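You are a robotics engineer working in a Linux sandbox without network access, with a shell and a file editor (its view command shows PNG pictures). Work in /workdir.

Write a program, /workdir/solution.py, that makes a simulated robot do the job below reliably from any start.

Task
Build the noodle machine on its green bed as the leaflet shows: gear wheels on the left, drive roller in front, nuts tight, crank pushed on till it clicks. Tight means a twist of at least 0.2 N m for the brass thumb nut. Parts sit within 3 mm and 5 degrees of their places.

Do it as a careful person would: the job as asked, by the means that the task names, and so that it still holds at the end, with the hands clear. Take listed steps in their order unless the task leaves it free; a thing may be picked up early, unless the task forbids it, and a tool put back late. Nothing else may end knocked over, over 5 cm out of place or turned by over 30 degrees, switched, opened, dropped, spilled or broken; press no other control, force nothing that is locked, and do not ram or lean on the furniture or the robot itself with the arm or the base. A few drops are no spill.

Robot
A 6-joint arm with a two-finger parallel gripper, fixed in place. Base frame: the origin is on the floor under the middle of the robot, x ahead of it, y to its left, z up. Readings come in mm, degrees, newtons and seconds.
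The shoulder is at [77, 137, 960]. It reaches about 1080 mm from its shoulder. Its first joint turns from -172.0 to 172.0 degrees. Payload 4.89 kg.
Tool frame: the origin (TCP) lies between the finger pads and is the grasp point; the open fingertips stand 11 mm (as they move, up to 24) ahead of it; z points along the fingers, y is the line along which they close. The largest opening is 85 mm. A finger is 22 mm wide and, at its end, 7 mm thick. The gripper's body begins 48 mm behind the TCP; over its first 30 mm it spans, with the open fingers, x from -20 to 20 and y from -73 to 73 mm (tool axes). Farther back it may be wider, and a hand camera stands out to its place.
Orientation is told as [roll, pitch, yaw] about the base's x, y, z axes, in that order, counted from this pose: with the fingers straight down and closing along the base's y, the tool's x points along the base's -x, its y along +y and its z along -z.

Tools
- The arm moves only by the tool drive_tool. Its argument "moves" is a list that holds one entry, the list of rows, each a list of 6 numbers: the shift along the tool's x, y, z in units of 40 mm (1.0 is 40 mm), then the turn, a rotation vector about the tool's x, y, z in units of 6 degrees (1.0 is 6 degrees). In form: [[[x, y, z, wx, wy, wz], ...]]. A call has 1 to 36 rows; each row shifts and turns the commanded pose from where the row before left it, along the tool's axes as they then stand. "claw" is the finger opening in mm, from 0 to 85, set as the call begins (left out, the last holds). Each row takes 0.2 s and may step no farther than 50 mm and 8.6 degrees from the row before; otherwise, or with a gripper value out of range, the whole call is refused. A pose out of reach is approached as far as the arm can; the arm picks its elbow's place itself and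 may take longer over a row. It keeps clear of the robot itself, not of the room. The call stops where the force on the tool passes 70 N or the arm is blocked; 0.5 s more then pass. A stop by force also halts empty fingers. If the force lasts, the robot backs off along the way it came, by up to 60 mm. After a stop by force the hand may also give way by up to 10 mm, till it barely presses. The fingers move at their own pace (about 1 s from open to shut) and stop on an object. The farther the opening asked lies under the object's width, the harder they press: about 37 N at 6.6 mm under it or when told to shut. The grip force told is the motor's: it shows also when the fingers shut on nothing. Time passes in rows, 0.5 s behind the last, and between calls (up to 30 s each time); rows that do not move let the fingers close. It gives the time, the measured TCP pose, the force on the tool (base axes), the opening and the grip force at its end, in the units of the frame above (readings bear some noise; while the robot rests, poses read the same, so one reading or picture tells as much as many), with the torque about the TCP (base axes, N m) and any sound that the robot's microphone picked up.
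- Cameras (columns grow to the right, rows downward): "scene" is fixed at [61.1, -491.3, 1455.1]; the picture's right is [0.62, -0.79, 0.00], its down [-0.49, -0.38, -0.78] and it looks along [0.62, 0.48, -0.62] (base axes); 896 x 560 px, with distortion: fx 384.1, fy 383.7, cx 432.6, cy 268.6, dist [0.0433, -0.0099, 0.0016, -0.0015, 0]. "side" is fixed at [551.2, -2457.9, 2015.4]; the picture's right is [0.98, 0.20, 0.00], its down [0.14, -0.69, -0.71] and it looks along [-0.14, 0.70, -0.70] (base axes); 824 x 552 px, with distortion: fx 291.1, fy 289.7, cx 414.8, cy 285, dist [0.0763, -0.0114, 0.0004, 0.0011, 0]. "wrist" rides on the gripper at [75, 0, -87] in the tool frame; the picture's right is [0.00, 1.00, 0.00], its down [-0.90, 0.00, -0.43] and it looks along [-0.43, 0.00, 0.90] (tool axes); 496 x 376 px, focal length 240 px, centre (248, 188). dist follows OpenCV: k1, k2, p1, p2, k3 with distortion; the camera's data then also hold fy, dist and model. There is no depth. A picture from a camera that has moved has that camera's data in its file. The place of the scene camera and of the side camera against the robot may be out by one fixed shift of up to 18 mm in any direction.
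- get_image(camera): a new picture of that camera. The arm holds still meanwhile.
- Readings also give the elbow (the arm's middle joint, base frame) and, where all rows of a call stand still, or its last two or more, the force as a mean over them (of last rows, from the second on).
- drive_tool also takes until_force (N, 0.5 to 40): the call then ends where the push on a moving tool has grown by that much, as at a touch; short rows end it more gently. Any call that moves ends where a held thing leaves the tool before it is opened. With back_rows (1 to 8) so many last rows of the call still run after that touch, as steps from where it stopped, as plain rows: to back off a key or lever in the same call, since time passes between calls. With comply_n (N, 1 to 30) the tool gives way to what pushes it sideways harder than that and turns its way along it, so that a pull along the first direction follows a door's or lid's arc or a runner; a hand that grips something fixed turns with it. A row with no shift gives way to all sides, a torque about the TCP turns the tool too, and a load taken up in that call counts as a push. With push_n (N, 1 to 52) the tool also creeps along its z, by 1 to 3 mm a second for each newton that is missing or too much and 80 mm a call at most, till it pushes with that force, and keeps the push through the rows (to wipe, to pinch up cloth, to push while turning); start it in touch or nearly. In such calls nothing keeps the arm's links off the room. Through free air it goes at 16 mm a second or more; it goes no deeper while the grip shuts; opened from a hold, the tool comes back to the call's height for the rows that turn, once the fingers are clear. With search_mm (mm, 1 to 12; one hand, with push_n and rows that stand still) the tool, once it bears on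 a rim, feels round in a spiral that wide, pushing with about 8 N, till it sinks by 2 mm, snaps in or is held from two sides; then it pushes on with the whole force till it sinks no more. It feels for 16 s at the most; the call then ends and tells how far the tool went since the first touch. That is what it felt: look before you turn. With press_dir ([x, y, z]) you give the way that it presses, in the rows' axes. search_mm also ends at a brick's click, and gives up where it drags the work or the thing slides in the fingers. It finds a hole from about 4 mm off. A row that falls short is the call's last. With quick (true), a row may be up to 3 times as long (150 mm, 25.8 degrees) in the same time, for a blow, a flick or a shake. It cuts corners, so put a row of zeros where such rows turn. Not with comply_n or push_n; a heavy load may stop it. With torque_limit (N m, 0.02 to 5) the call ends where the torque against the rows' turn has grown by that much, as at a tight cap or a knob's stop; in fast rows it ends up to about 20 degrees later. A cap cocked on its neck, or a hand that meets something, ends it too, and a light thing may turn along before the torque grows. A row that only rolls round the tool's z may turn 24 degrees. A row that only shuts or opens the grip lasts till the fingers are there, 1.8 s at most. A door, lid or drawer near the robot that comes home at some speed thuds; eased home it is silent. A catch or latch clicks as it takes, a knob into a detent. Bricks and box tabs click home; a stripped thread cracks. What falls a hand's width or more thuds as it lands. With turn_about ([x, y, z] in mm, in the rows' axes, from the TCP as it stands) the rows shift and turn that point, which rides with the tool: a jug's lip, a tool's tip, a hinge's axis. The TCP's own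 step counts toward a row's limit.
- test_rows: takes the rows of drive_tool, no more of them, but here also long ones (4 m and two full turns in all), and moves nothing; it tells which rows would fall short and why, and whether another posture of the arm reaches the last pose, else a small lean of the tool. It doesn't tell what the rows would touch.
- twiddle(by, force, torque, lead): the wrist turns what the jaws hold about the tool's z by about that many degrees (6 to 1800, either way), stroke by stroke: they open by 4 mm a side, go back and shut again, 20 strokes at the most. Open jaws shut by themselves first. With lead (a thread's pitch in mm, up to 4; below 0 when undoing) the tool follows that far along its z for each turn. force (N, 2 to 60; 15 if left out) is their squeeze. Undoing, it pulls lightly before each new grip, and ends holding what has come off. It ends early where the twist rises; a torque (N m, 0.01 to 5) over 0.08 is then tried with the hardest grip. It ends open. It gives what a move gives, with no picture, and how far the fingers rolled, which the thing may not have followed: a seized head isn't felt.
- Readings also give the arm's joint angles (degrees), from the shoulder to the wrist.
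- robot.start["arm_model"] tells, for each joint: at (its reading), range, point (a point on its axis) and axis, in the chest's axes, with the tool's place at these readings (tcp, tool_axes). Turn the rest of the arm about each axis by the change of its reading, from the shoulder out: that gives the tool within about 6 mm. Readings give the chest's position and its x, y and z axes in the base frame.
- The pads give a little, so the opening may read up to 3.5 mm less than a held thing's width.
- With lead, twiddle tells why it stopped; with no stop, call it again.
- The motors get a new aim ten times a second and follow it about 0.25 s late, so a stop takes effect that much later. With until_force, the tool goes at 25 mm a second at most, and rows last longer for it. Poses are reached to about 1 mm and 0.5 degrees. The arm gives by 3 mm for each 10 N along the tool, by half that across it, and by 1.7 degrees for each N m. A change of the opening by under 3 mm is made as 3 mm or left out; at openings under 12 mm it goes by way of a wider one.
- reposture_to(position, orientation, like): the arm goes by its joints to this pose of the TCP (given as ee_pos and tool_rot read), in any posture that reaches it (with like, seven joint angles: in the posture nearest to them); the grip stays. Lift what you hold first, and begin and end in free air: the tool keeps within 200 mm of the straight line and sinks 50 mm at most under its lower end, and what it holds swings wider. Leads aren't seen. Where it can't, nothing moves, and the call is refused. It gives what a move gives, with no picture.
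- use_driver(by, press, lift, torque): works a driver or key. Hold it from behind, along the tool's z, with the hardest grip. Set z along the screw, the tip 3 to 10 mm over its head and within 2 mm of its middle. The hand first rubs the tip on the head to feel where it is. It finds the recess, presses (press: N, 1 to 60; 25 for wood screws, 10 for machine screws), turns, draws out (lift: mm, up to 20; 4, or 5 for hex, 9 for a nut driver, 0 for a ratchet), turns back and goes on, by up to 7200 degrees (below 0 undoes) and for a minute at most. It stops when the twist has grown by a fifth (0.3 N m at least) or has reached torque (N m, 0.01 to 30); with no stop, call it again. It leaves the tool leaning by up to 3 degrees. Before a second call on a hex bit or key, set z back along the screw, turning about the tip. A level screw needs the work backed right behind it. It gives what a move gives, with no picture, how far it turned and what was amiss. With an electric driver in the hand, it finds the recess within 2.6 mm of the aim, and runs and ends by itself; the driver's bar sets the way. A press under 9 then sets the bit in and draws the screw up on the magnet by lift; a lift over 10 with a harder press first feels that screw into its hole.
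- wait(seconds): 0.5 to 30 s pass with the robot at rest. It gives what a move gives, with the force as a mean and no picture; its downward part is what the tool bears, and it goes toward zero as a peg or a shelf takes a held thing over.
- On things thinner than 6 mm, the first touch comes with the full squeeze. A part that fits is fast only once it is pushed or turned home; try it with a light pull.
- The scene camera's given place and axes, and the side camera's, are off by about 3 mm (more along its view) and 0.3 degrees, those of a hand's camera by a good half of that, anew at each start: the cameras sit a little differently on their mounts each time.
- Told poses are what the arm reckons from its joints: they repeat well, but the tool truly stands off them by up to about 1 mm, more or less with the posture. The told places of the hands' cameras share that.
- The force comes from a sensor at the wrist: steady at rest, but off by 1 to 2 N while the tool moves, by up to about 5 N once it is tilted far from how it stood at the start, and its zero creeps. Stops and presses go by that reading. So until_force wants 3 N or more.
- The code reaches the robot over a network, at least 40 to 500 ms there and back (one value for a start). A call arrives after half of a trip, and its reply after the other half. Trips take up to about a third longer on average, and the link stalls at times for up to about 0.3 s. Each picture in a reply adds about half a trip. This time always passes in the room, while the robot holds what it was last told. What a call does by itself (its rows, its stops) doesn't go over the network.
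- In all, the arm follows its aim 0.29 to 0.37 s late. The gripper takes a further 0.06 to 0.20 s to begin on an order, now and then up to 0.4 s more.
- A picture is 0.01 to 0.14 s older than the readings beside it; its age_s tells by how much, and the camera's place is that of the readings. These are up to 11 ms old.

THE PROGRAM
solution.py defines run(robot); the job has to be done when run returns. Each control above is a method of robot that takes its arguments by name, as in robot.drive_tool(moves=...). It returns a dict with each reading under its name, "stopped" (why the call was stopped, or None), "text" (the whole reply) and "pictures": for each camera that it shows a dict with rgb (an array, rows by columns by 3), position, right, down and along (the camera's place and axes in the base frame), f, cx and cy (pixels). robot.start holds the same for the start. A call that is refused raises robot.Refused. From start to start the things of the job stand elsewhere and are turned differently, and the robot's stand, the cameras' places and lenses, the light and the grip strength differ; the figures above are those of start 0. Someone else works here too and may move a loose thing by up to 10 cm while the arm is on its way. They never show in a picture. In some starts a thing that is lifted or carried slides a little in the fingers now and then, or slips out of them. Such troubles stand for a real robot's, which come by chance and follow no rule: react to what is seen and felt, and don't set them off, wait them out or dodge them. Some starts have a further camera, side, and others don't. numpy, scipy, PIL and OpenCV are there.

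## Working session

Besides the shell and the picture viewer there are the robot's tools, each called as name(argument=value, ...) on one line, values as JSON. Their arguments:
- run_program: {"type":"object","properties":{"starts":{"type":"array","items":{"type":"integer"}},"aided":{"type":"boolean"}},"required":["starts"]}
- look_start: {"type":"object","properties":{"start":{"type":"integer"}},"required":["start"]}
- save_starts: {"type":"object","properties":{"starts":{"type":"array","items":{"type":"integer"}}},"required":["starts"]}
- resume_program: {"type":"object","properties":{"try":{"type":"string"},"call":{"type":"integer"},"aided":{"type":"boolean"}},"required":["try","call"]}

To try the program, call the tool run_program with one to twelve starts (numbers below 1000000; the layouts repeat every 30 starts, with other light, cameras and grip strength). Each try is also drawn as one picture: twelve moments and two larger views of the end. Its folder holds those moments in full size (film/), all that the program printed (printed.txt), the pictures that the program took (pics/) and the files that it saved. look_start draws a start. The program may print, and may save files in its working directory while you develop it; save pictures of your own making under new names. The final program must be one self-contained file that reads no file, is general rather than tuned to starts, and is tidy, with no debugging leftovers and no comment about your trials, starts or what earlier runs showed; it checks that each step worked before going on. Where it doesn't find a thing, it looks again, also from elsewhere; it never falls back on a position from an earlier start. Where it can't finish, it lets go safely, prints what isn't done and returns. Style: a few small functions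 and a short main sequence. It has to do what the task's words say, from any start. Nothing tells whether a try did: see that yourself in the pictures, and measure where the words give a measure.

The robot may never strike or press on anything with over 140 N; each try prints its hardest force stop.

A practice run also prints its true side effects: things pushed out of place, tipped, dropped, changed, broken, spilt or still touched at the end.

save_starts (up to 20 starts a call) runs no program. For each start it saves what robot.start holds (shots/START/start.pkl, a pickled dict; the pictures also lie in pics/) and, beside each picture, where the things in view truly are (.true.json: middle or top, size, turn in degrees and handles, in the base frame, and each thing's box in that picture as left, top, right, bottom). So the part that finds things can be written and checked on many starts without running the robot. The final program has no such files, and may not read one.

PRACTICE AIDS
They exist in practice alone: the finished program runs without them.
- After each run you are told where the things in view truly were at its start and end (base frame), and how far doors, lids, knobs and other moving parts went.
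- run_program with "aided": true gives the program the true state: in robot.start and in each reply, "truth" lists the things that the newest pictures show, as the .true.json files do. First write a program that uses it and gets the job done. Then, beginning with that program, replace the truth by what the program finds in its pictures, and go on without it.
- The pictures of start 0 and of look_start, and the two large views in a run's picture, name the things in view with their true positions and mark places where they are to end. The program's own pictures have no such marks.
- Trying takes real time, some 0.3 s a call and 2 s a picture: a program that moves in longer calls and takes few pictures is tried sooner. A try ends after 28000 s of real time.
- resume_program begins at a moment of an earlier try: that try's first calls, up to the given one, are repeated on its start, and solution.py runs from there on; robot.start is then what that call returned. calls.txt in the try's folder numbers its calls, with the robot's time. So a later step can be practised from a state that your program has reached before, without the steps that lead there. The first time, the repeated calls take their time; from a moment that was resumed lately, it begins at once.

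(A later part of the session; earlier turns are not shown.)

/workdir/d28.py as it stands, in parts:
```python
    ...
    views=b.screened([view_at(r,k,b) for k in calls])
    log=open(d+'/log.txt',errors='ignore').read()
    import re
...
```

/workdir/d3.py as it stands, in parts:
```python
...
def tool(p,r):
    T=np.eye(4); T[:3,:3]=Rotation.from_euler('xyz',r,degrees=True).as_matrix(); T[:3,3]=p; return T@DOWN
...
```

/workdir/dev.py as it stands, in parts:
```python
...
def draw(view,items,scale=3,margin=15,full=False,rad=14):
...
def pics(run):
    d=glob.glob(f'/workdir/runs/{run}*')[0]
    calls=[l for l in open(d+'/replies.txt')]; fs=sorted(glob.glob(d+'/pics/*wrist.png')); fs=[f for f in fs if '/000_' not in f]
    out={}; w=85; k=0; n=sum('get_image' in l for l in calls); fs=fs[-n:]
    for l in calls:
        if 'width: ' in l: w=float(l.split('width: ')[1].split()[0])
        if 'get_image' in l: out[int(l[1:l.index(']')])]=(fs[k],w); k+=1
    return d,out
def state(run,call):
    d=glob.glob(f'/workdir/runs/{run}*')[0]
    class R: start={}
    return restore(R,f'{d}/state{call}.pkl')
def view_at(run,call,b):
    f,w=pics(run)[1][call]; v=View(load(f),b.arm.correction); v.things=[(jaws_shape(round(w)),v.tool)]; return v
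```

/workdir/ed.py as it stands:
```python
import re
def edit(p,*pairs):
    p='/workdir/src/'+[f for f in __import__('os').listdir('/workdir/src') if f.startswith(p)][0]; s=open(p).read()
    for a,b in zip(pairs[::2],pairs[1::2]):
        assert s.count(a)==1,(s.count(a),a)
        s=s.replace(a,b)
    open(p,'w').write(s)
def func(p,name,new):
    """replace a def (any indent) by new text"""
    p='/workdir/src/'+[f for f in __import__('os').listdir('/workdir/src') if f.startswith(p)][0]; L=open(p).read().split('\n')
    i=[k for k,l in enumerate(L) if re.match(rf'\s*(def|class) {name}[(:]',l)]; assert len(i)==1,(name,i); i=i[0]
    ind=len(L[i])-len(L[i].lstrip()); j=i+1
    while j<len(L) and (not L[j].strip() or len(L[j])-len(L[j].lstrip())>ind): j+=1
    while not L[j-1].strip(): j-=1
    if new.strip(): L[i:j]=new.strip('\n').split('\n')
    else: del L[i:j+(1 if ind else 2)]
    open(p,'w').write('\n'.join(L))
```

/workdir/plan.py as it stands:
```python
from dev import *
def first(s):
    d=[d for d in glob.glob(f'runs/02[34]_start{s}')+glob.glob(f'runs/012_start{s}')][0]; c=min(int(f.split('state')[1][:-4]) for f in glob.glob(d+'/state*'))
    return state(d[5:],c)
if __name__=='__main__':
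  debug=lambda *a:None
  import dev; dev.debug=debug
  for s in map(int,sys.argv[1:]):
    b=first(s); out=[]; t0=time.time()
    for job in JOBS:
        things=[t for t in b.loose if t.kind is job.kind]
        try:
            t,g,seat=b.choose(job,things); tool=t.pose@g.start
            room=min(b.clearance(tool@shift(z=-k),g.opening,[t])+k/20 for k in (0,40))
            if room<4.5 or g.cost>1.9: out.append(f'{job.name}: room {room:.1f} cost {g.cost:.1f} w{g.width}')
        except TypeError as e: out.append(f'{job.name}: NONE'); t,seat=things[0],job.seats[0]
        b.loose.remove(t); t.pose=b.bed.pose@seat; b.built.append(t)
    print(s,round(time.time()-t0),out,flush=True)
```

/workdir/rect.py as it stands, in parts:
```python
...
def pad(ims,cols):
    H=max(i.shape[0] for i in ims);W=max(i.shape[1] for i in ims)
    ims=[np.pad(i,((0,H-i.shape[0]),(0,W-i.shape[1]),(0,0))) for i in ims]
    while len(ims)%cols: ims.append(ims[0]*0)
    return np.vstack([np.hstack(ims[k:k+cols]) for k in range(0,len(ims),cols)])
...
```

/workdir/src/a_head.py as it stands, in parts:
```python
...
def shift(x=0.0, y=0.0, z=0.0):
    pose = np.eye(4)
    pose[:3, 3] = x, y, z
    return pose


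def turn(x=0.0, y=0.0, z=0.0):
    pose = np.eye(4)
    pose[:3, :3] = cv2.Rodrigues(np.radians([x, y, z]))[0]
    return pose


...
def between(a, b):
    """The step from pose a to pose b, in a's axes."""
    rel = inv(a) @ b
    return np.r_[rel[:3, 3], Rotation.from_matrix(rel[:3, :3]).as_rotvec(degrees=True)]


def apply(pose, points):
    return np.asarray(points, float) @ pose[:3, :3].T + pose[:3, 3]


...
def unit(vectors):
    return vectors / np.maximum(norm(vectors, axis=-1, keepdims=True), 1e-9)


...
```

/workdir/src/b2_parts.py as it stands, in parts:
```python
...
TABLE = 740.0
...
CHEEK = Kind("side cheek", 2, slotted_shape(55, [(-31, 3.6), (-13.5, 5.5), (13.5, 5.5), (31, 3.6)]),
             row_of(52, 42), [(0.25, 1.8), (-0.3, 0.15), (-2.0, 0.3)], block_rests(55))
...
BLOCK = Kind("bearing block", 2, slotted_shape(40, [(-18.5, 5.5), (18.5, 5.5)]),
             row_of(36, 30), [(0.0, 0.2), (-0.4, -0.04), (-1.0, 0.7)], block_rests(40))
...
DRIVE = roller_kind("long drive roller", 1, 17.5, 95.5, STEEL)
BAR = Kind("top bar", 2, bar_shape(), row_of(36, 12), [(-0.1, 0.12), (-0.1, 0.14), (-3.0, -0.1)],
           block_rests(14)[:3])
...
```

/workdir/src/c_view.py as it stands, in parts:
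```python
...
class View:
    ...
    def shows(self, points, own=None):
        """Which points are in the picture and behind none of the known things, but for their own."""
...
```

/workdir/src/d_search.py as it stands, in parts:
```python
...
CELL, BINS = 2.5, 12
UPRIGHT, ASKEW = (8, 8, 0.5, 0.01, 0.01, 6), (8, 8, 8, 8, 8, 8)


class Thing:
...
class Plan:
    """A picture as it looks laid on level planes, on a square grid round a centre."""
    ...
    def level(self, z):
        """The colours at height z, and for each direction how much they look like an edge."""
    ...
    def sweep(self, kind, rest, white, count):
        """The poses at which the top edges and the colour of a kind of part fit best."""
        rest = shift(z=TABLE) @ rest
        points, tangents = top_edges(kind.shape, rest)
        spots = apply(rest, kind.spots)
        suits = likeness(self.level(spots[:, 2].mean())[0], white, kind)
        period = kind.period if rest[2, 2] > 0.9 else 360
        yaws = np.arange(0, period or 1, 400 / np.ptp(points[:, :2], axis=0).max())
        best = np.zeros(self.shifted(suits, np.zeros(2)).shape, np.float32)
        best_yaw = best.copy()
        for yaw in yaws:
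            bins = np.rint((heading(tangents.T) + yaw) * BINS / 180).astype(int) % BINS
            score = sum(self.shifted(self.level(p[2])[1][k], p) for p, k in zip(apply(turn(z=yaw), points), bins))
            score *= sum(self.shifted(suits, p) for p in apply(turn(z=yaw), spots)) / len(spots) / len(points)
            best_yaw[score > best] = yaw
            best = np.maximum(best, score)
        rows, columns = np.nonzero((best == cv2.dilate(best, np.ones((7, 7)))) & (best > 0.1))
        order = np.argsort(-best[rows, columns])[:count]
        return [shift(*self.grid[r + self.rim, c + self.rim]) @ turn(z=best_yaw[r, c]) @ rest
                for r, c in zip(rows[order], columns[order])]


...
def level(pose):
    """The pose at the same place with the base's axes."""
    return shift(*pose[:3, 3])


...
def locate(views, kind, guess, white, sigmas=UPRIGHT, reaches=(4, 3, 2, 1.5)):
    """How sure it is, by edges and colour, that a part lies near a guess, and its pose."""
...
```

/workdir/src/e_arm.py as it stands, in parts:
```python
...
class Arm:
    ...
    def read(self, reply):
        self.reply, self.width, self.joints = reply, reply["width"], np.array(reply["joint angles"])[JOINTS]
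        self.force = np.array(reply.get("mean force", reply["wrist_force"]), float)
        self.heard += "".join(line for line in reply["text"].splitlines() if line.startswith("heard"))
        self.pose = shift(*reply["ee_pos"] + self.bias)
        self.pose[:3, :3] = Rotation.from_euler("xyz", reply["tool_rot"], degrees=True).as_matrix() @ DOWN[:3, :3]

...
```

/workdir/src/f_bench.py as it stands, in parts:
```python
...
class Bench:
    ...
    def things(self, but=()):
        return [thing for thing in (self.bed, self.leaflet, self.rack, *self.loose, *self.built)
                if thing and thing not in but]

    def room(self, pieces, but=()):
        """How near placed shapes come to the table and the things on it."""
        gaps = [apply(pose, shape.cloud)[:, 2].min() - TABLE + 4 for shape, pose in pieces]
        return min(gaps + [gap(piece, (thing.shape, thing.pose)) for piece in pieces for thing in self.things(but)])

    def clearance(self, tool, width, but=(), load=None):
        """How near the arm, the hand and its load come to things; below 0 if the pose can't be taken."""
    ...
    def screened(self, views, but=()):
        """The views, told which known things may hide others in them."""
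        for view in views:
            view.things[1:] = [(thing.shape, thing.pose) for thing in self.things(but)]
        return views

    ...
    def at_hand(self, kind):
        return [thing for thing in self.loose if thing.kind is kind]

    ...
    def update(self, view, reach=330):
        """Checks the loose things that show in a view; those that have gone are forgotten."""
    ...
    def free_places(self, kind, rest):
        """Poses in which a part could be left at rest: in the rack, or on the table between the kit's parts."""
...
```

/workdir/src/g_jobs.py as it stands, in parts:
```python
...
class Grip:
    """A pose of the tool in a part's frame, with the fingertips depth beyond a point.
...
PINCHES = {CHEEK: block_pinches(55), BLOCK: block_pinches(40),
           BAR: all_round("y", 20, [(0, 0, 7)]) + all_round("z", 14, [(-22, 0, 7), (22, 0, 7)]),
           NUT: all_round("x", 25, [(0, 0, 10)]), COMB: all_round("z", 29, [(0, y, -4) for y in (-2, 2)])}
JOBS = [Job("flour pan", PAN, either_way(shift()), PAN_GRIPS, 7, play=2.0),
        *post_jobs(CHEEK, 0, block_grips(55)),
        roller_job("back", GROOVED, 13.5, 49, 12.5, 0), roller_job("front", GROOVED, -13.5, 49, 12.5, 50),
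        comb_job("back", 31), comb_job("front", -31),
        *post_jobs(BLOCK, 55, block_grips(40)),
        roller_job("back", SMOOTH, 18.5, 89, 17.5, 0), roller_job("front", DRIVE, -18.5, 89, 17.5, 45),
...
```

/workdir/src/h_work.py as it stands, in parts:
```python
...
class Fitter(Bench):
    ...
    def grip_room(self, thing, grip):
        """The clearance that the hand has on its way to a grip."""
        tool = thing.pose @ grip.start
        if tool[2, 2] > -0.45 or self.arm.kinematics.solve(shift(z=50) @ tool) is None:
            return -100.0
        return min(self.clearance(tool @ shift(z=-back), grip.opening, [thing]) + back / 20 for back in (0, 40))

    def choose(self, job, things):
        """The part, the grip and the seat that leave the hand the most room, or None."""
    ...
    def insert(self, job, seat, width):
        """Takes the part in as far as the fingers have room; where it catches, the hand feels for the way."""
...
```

```bash
cd /workdir && ls runs/026_start2/*.pkl | tr '\n' ' '; cat > d31.py <<'EOF'
from dev import *
import dev; dev.debug=lambda *a:None
b=state('026_start2',24)
b.spots=[(a.pose[:2,3]+c.pose[:2,3])/2 for a,c in itertools.combinations_with_replacement(b.loose,2)]
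t=b.at_hand(BLOCK)[0]; b.loose.remove(t); t.pose=b.free_places(BLOCK,BLOCK.rests[1])[0]; b.loose.append(t); print(t.pose)
G=[(g,b.grip_room(t,g)) for g in PINCHES[BLOCK]]; G=[(g,r) for g,r in G if r>1]
for g,r in G:
    z=(t.pose@g.start)[2,2]; z2=g.tool[2,2]
    if z2<-0.45:
        P=b.free_places(BLOCK,np.eye(4))
        print(g.width,round(r,1),round(z,2),round(z2,2),len(P),sorted([round(min(b.clearance(p@g.tool@shift(z=-k),g.width+8,[t])-k/8 for k in (0,40))) for p in P])[::-1][:12])
print(len(G),[(g.width,round((t.pose@g.start)[2,2],2),round(g.tool[2,2],2)) for g,r in G])
print([(g.width,round((t.pose@g.start)[2,2],2),round(g.tool[2,2],2),round(b.grip_room(t,g))) for g in PINCHES[BLOCK] if (t.pose@g.start)[2,2]<-0.45 and g.tool[2,2]<-0.45])
EOF
python3 d31.py
```

```text
runs/026_start2/state112.pkl runs/026_start2/state212.pkl runs/026_start2/state24.pkl runs/026_start2/state245.pkl runs/026_start2/state345.pkl runs/026_start2/state378.pkl runs/026_start2/state408.pkl runs/026_start2/state439.pkl runs/026_start2/state476.pkl runs/026_start2/state510.pkl runs/026_start2/state554.pkl [[   0.      0.      1.    480.85]
 [   0.      1.      0.   -145.92]
 [  -1.      0.      0.    800.  ]
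 [   0.      0.      0.      1.  ]]
20 10.5 -0.87 -0.5 14 [-13, -13, -14, -16, -17, -28, -43, -50, -105, -105, -105, -105]
26 [(20, np.float64(-0.87), np.float64(-0.5)), (20, np.float64(-0.97), np.float64(-0.26)), (20, np.float64(-1.0), np.float64(0.0)), (20, np.float64(-0.97), np.float64(0.26)), (20, np.float64(-0.87), np.float64(0.5)), (20, np.float64(-0.87), np.float64(0.5)), (20, np.float64(-0.97), np.float64(0.26)), (20, np.float64(-1.0), np.float64(0.0)), (20, np.float64(-0.97), np.float64(-0.26)), (40, np.float64(-0.5), np.float64(-0.0)), (40, np.float64(-0.71), np.float64(-0.0)), (40, np.float64(-0.87), np.float64(-0.0)), (40, np.float64(-0.97), np.float64(-0.0)), (40, np.float64(-1.0), np.float64(0.0)), (40, np.float64(-0.97), np.float64(0.0)), (40, np.float64(-0.87), np.float64(0.0)), (40, np.float64(-0.71), np.float64(0.0)), (40, np.float64(-0.5), np.float64(-0.0)), (40, np.float64(-0.71), np.float64(-0.0)), (40, np.float64(-0.87), np.float64(-0.0)), (40, np.float64(-0.97), np.float64(-0.0)), (40, np.float64(-1.0), np.float64(0.0)), (40, np.float64(-0.97), np.float64(0.0)), (40, np.float64(-0.87), np.float64(0.0)), (40, np.float64(-0.71), np.float64(0.0)), (40, np.float64(-0.5), np.float64(0.0))]
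[(20, np.float64(-0.5), np.float64(-0.87), -48), (20, np.float64(-0.71), np.float64(-0.71), -14), (20, np.float64(-0.87), np.float64(-0.5), 11), (20, np.float64(-0.87), np.float64(-0.5), -10), (20, np.float64(-0.71), np.float64(-0.71), -15), (20, np.float64(-0.5), np.float64(-0.87), -48)]
```

```bash
cd /workdir && cat > d32.py <<'EOF'
from plan import *
import dev; dev.debug=lambda *a:None
def scene(s,upto):
    b=first(s); b.spots=[(a.pose[:2,3]+c.pose[:2,3])/2 for a,c in itertools.combinations_with_replacement(b.loose,2)]
    for job in JOBS[:upto]:
        t=b.at_hand(job.kind)[0]; b.loose.remove(t); t.pose=b.bed.pose@job.seats[0]; b.built.append(t)
    return b
if __name__=='__main__':
  for s,upto,kind,h in ((2,1,CHEEK,55),(2,7,BLOCK,40),(1,1,CHEEK,55),(3,7,BLOCK,40),(5,11,BAR,14)):
    b=scene(s,upto); t=b.at_hand(kind)[0]; b.loose.remove(t); t0=time.time()
    taken=np.vstack([apply(x.pose,x.shape.cloud)[:,:2] for x in b.things()])
    spots=[]
    for p in sorted(b.spots,key=lambda p:-norm(taken-p,axis=1).min()):
        if norm(taken-p,axis=1).min()>25 and all(norm(p-q)>30 for q in spots): spots.append(p)
    out=[]
    for lean in (30,45,60):
        for x in (0,):
            g=Grip((x,0,max(h-20,8)),20,0,lean); g2=Grip((x,0,max(h-20,8)),20,0,-lean); n=[0,0,0,0]
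            for p in spots:
                for yaw in range(0,360,30):
                    for k,(gg,rest) in enumerate(((g,np.eye(4)),(g2,np.eye(4)),(g,shift(z=60)@turn(y=90)),(g2,shift(z=60)@turn(y=-90)))):
                        pl=shift(*p,TABLE)@turn(z=yaw)@rest
                        if (pl@gg.tool)[2,2]<-.45 and b.room([(kind.shape,shift(z=8)@pl)])>8 and min(b.clearance(pl@gg.tool@shift(z=-q),28)-q/8 for q in (0,40))>2: n[k]+=1
            out.append((lean,n))
    print(s,kind.name,len(spots),out,round(time.time()-t0))
EOF
python3 d32.py
```

```text
2 side cheek 26 [(30, [42, 48, 55, 37]), (45, [20, 33, 80, 72]), (60, [0, 0, 115, 108])] 22
2 bearing block 33 [(30, [72, 78, 100, 73]), (45, [47, 56, 142, 132]), (60, [0, 0, 204, 193])] 37
1 side cheek 30 [(30, [90, 102, 92, 62]), (45, [64, 77, 123, 109]), (60, [0, 0, 182, 152])] 25
3 bearing block 28 [(30, [85, 98, 86, 69]), (45, [59, 73, 130, 117]), (60, [0, 0, 180, 168])] 34
5 top bar 44 [(30, [151, 160, 196, 164]), (45, [108, 126, 276, 271]), (60, [0, 0, 367, 342])] 72
```

```bash
cd /workdir && cat > d33.py <<'EOF'
from dev import *
import re
T=[]
for r,c in (('026_start1',87),('026_start2',122),('026_start5',225),('026_start5',464),('026_start3',463),('026_start3',210),('026_start5',325),('026_start3',401),('026_start5',95)):
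    d,P=pics(r); k=min(x for x in P if x>c); im=cv2.imread(P[k][0])[::-1,::-1]; im=(255*(im/255.)**0.8).astype(np.uint8)
    im=cv2.resize(im[70:330,90:406],None,fx=2,fy=2,interpolation=cv2.INTER_CUBIC); cv2.putText(im,f'{r} {c}',(5,18),0,0.6,(0,255,255),2); T.append(im)
cv2.imwrite('v/a.png',np.vstack([np.hstack(T[k:k+3]) for k in range(0,9,3)]))
EOF
python3 d33.py
```

```text
(no output)
```

View /workdir/v/a.png

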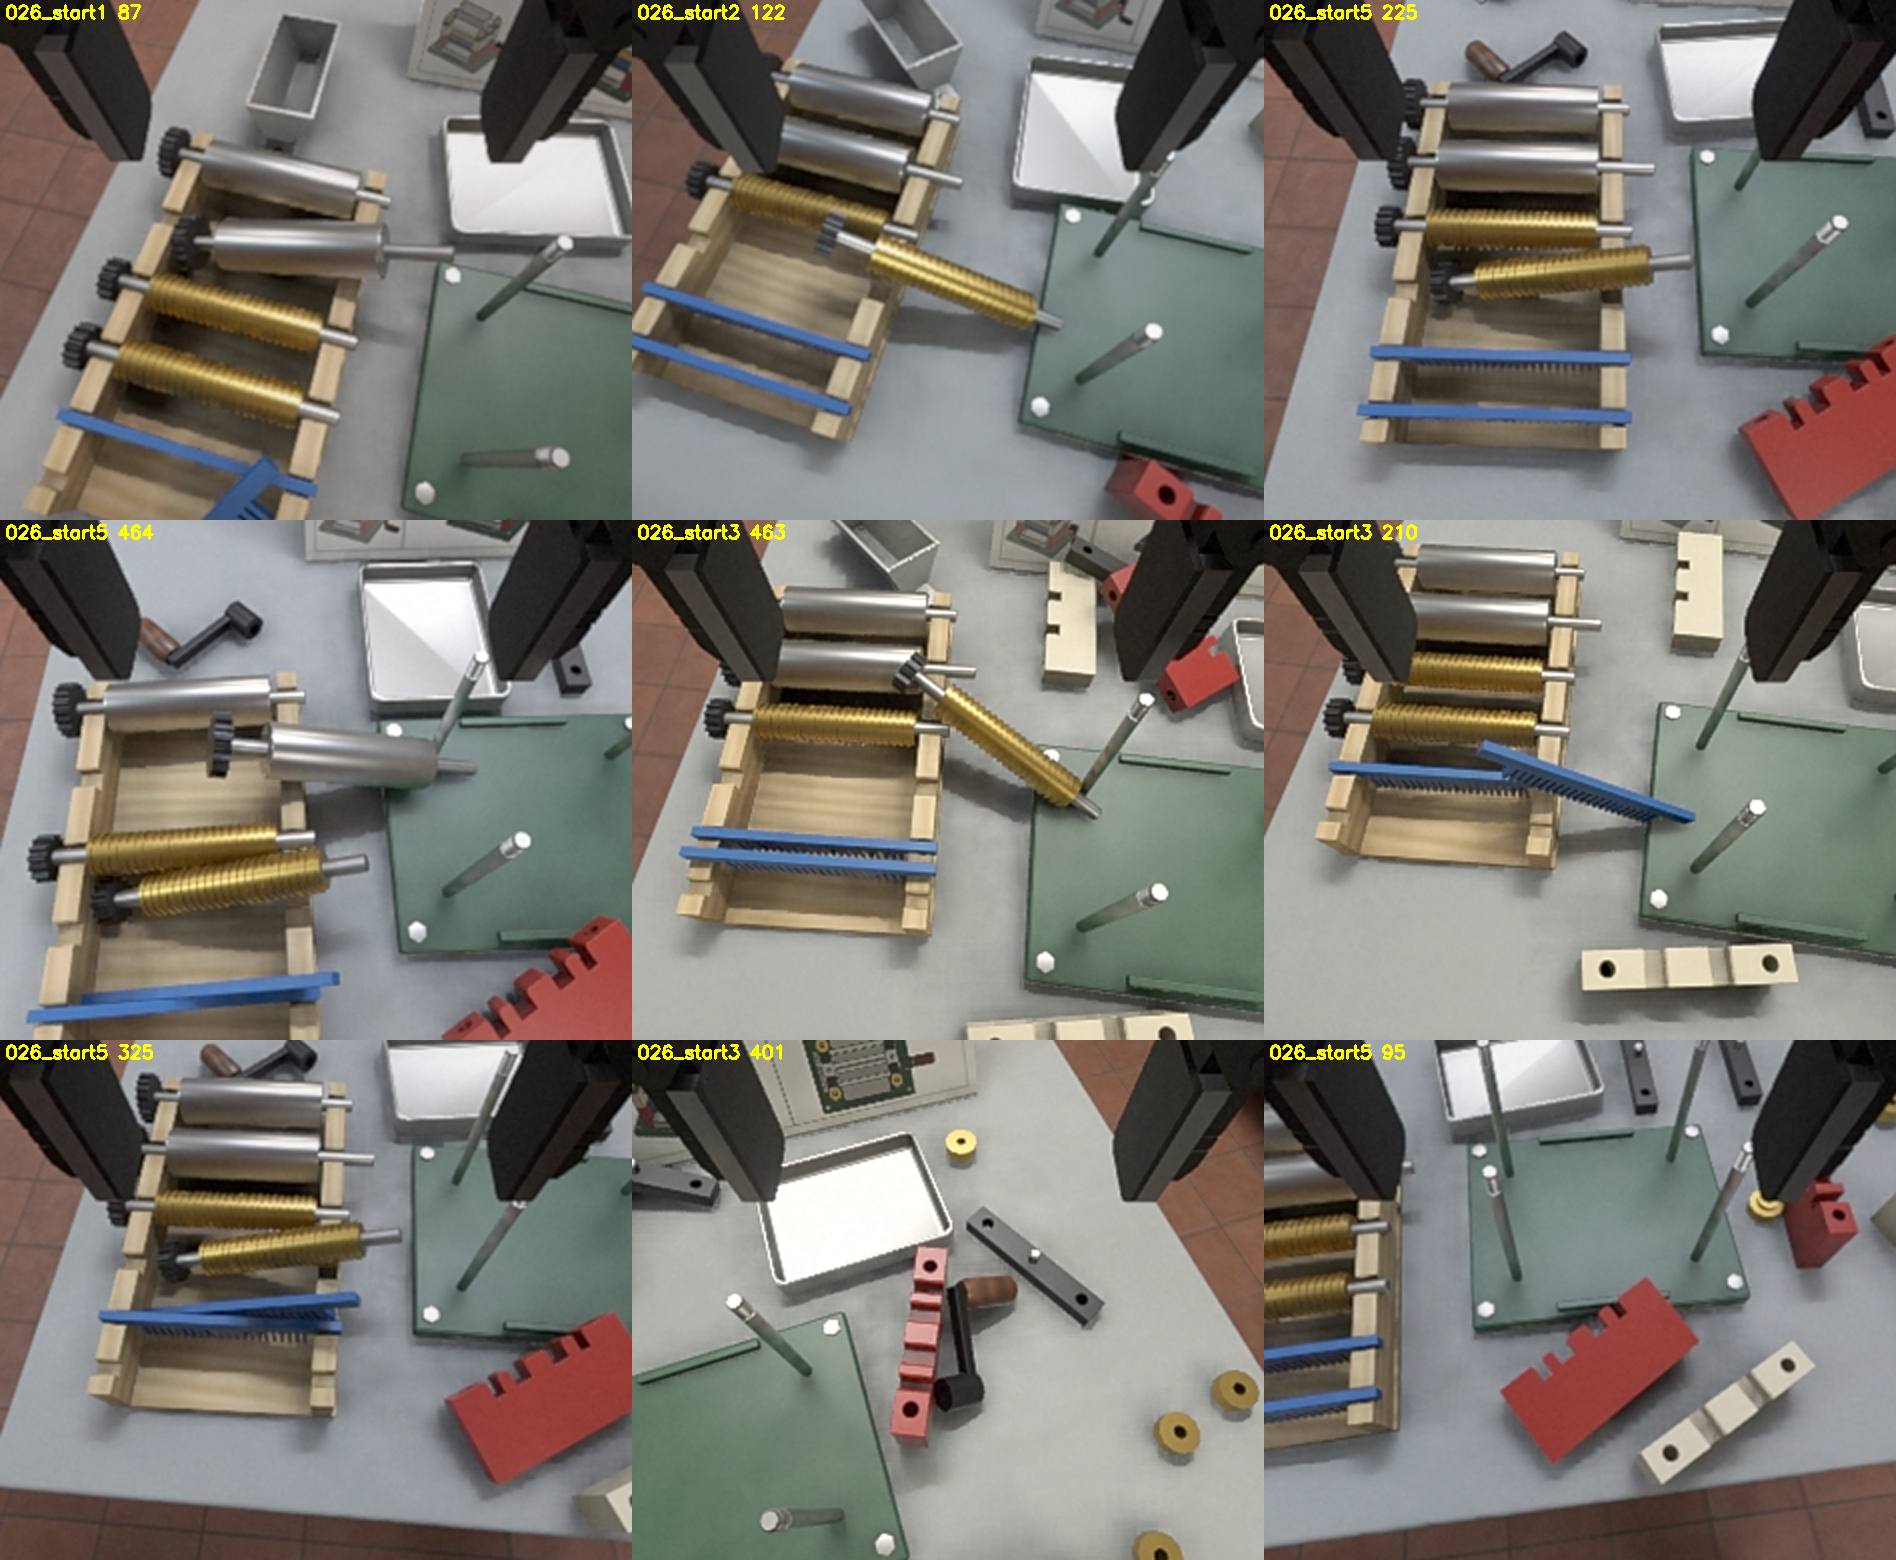

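```bash
cd /workdir && cp -r src src_v2 && cat > /tmp/e6.py <<'EOF'
import sys; sys.path.insert(0,'/workdir')
from ed import *
edit('d_','''        """The poses at which the top edges and the colour of a kind of part fit best."""''','''        """The poses at which the top edges and the colour of a kind of part fit best, with their scores."""''',
'''        return [shift(*self.grid[r + self.rim, c + self.rim]) @ turn(z=best_yaw[r, c]) @ rest
''','''        return [(best[r, c], shift(*self.grid[r + self.rim, c + self.rim]) @ turn(z=best_yaw[r, c]) @ rest)
''')
func('d_','rivals','''
def level_axes(pose):
    """The two axes of a pose that are nearest to level, laid level."""
    return [unit(pose[:3, axis] * (1, 1, 0)) for axis in sorted(np.argsort(np.abs(pose[2, :3]))[:2])]


def rivals(kind, pose):
    """Further poses to start a fit from: long edges slide along themselves, and a wall's foot passes for a rim."""
    (u, v), ticks = level_axes(pose), range(-20, 21, 5)
    return [shift(*a * u + b * v) @ pose for a in ticks for b in ticks if kind.shape.gleaming or not a * b]
''')
func('d_','search','''
def by_sureness(findings):
    return sorted(findings, key=lambda finding: -finding[0])


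def search(views, spots, kinds, white, radius=180):
    """Likely poses of parts that stand as in the kit, round the spots that the views were aimed at."""
    guesses = []
    for view, spot in zip(views, spots):
        plan = Plan(view, spot, radius)
        for kind in kinds:
            guesses += [(kind, guess) for _, guess in plan.sweep(kind, kind.rests[0], white, kind.count + 2)
                        if all(norm(between(guess, other) / (1, 1, 1, 1, 1, 2)) > 4
                               for same, other in guesses if same is kind)]
    return by_sureness((*locate(views, kind, guess, white), kind) for kind, guess in guesses)


def search_fallen(views, spots, kind, white, is_free):
    """Likely poses of a part that may lie any way, also propped on other things."""
    guesses, findings = [], []
    for view, spot in zip(views, spots):
        plan = Plan(view, spot, 200)
        guesses += [(score, pose, view) for lift, rest in itertools.product(range(0, 111, 22), kind.rests)
                    for score, pose in plan.sweep(kind, shift(z=lift) @ rest, white, kind.count + 1)
                    if view.shows(apply(pose, kind.spots)).mean() > 0.5]
    for _, pose, view in by_sureness(guesses)[:14]:
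        middle, (u, v) = apply(pose, kind.shape.middle), level_axes(pose)
        for nearer, (roll, pitch) in itertools.product((-11, 0, 11), TILTS):
            place = middle + nearer * unit(view.pose[:3, 3] - middle)
            guess = shift(*place) @ turn(*roll * u + pitch * v) @ shift(*-middle) @ pose
            findings.append((*locate(views, kind, guess, white, ASKEW, (6, 4, 2, 1.5)), kind))
    return by_sureness(findings)
''')
edit('d_',', white, is_free):',', white):','''(8, 8, 8, 8, 8, 8)
''','''(8, 8, 8, 8, 8, 8)
TILTS = [(0, 0), (0, 10), (0, -10), (0, 20), (0, -20), (18, 0), (-18, 0)]
''')
EOF
python3 /tmp/e6.py; cat > d34.py <<'EOF'
from dev import *
import re,dev
dev.debug=lambda *a:None
def cases(runs):
    for d in sorted(glob.glob(f'runs/{runs}')):
        r=d[5:]; log=open(d+'/log.txt',errors='ignore').read(); S=sorted(int(f.split('state')[1][:-4]) for f in glob.glob(d+'/state*'))
        for c,name,p in re.findall(r'\[(\d+)\] DROPPED ([a-z ]*) \[(.*?)\]',log):
            yield r,int(c),[j for j in JOBS if j.name==name][0].kind,np.array(p.split(),float),max(s for s in S if s<int(c))
def setup(r,c,kind,s):
    b=state(r,s); d,P=pics(r); job=[j for j in JOBS if j.kind is kind][-1 if kind is DRIVE else 0]
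    t=b.choose(job,b.at_hand(kind))[0]; b.loose.remove(t)
    ks=sorted(x for x in P if x>c)[:2]; views=[view_at(r,k,b) for k in ks]
    for v in views: b.update(v,450)
    return b,b.screened(views)
if __name__=='__main__':
  T=[]
  for r,c,kind,p,s in cases('026_*'):
    if sys.argv[1:] and kind.name.split()[-1] not in sys.argv[1:]: continue
    try: b,views=setup(r,c,kind,s)
    except Exception as e: print(r,c,'ERR',e); continue
    t0=time.time(); F=search_fallen(views,[p,p],kind,b.white); o=[]
    for sure,pose,_ in F:
        if all(norm(pose[:3,3]-q[:3,3])>8 for _,q in o): o.append((sure,pose))
        if len(o)>2: break
    print(r[4:],c,kind.name,round(time.time()-t0),[(round(float(s),2),round(float(b.room([(kind.shape,q)])))) for s,q in o],o and o[0][1][:3,3],o and o[0][1][2,:3],flush=True)
    if o:
        im=draw(views[0],[(kind.shape,o[0][1])],scale=2,margin=25,rad=12); im=im[:300,:380]; im=np.pad(im,((0,300-im.shape[0]),(0,380-im.shape[1]),(0,0))); cv2.putText(im,f'{r[9:]} {c} {o[0][0]:.2f}',(5,18),0,0.6,(0,255,255),2); T.append(im)
  while len(T)%5: T.append(T[0]*0)
  cv2.imwrite('v/a.png',np.vstack([np.hstack(T[k:k+5]) for k in range(0,len(T),5)]))
EOF
timeout 570 python3 d34.py roller comb cheek
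```

```text
start1 34 noodle comb 12 [(0.68, -6), (0.63, -2), (0.61, 2)] [384.8  546.14 778.19] [-0.01 -0.01  1.  ]
start1 87 long drive roller 15 [(0.35, -4), (0.3, -23), (0.3, -14)] [515.5  513.8  793.51] [0.12 0.31 0.94]
start1 261 grooved roller 14 [(0.52, -7), (0.44, -6), (0.41, -5)] [423.46 543.88 780.37] [ 0.02 -0.    1.  ]
start1 410 side cheek 13 [(0.79, 3), (0.53, -2), (0.36, 25)] [326.4  334.75 748.76] [0.   1.   0.03]
start2 122 grooved roller 15 [(0.51, -1), (0.47, -26), (0.46, -33)] [764.74  55.69 782.69] [-0.33  0.    0.95]
start2 355 noodle comb 11 [(0.68, -7), (0.67, -7), (0.66, -7)] [790.6  155.81 775.62] [-0.03 -0.04  1.  ]
start2 418 long drive roller 13 [(0.73, -6), (0.43, -6), (0.43, -6)] [896.93  76.66 779.21] [ 0.   -0.31  0.95]
start2 449 side cheek 12 [(0.32, -7), (0.29, -12), (0.27, 25)] [447.12 -71.52 788.56] [-1.    0.03  0.03]
start3 134 long drive roller 14 [(0.65, -7), (0.39, -6), (0.38, -5)] [ 832.85 -149.1   767.06] [-0.18 -0.3   0.94]
start3 210 noodle comb 11 [(0.83, -3), (0.78, -7), (0.73, -12)] [751.25 -27.9  790.44] [ 0.49 -0.07  0.87]
start3 431 side cheek 11 [(0.81, 4), (0.66, 4), (0.38, 3)] [ 465.16 -134.88  740.36] [-0. -0.  1.]
start3 463 grooved roller 13 [(0.55, -11), (0.46, -5), (0.45, -16)] [794.84 -94.09 760.61] [0.24 0.   0.97]
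start5 95 side cheek 12 [(0.83, -1), (0.66, -6), (0.59, -4)] [ 525.07 -140.94  760.19] [-0.11  0.99  0.1 ]
start5 225 grooved roller 14 [(0.46, -10), (0.42, -11), (0.35, -9)] [763.86 -68.61 789.42] [ 0.4  -0.02  0.92]
start5 325 noodle comb 10 [(0.66, -3), (0.63, -3), (0.59, -7)] [708.77 -24.32 809.26] [-0.38 -0.07  0.92]
start5 464 long drive roller 13 [(0.59, -2), (0.39, -12), (0.35, -17)] [ 740.01 -178.65  790.12] [-0.33  0.01  0.95]
```

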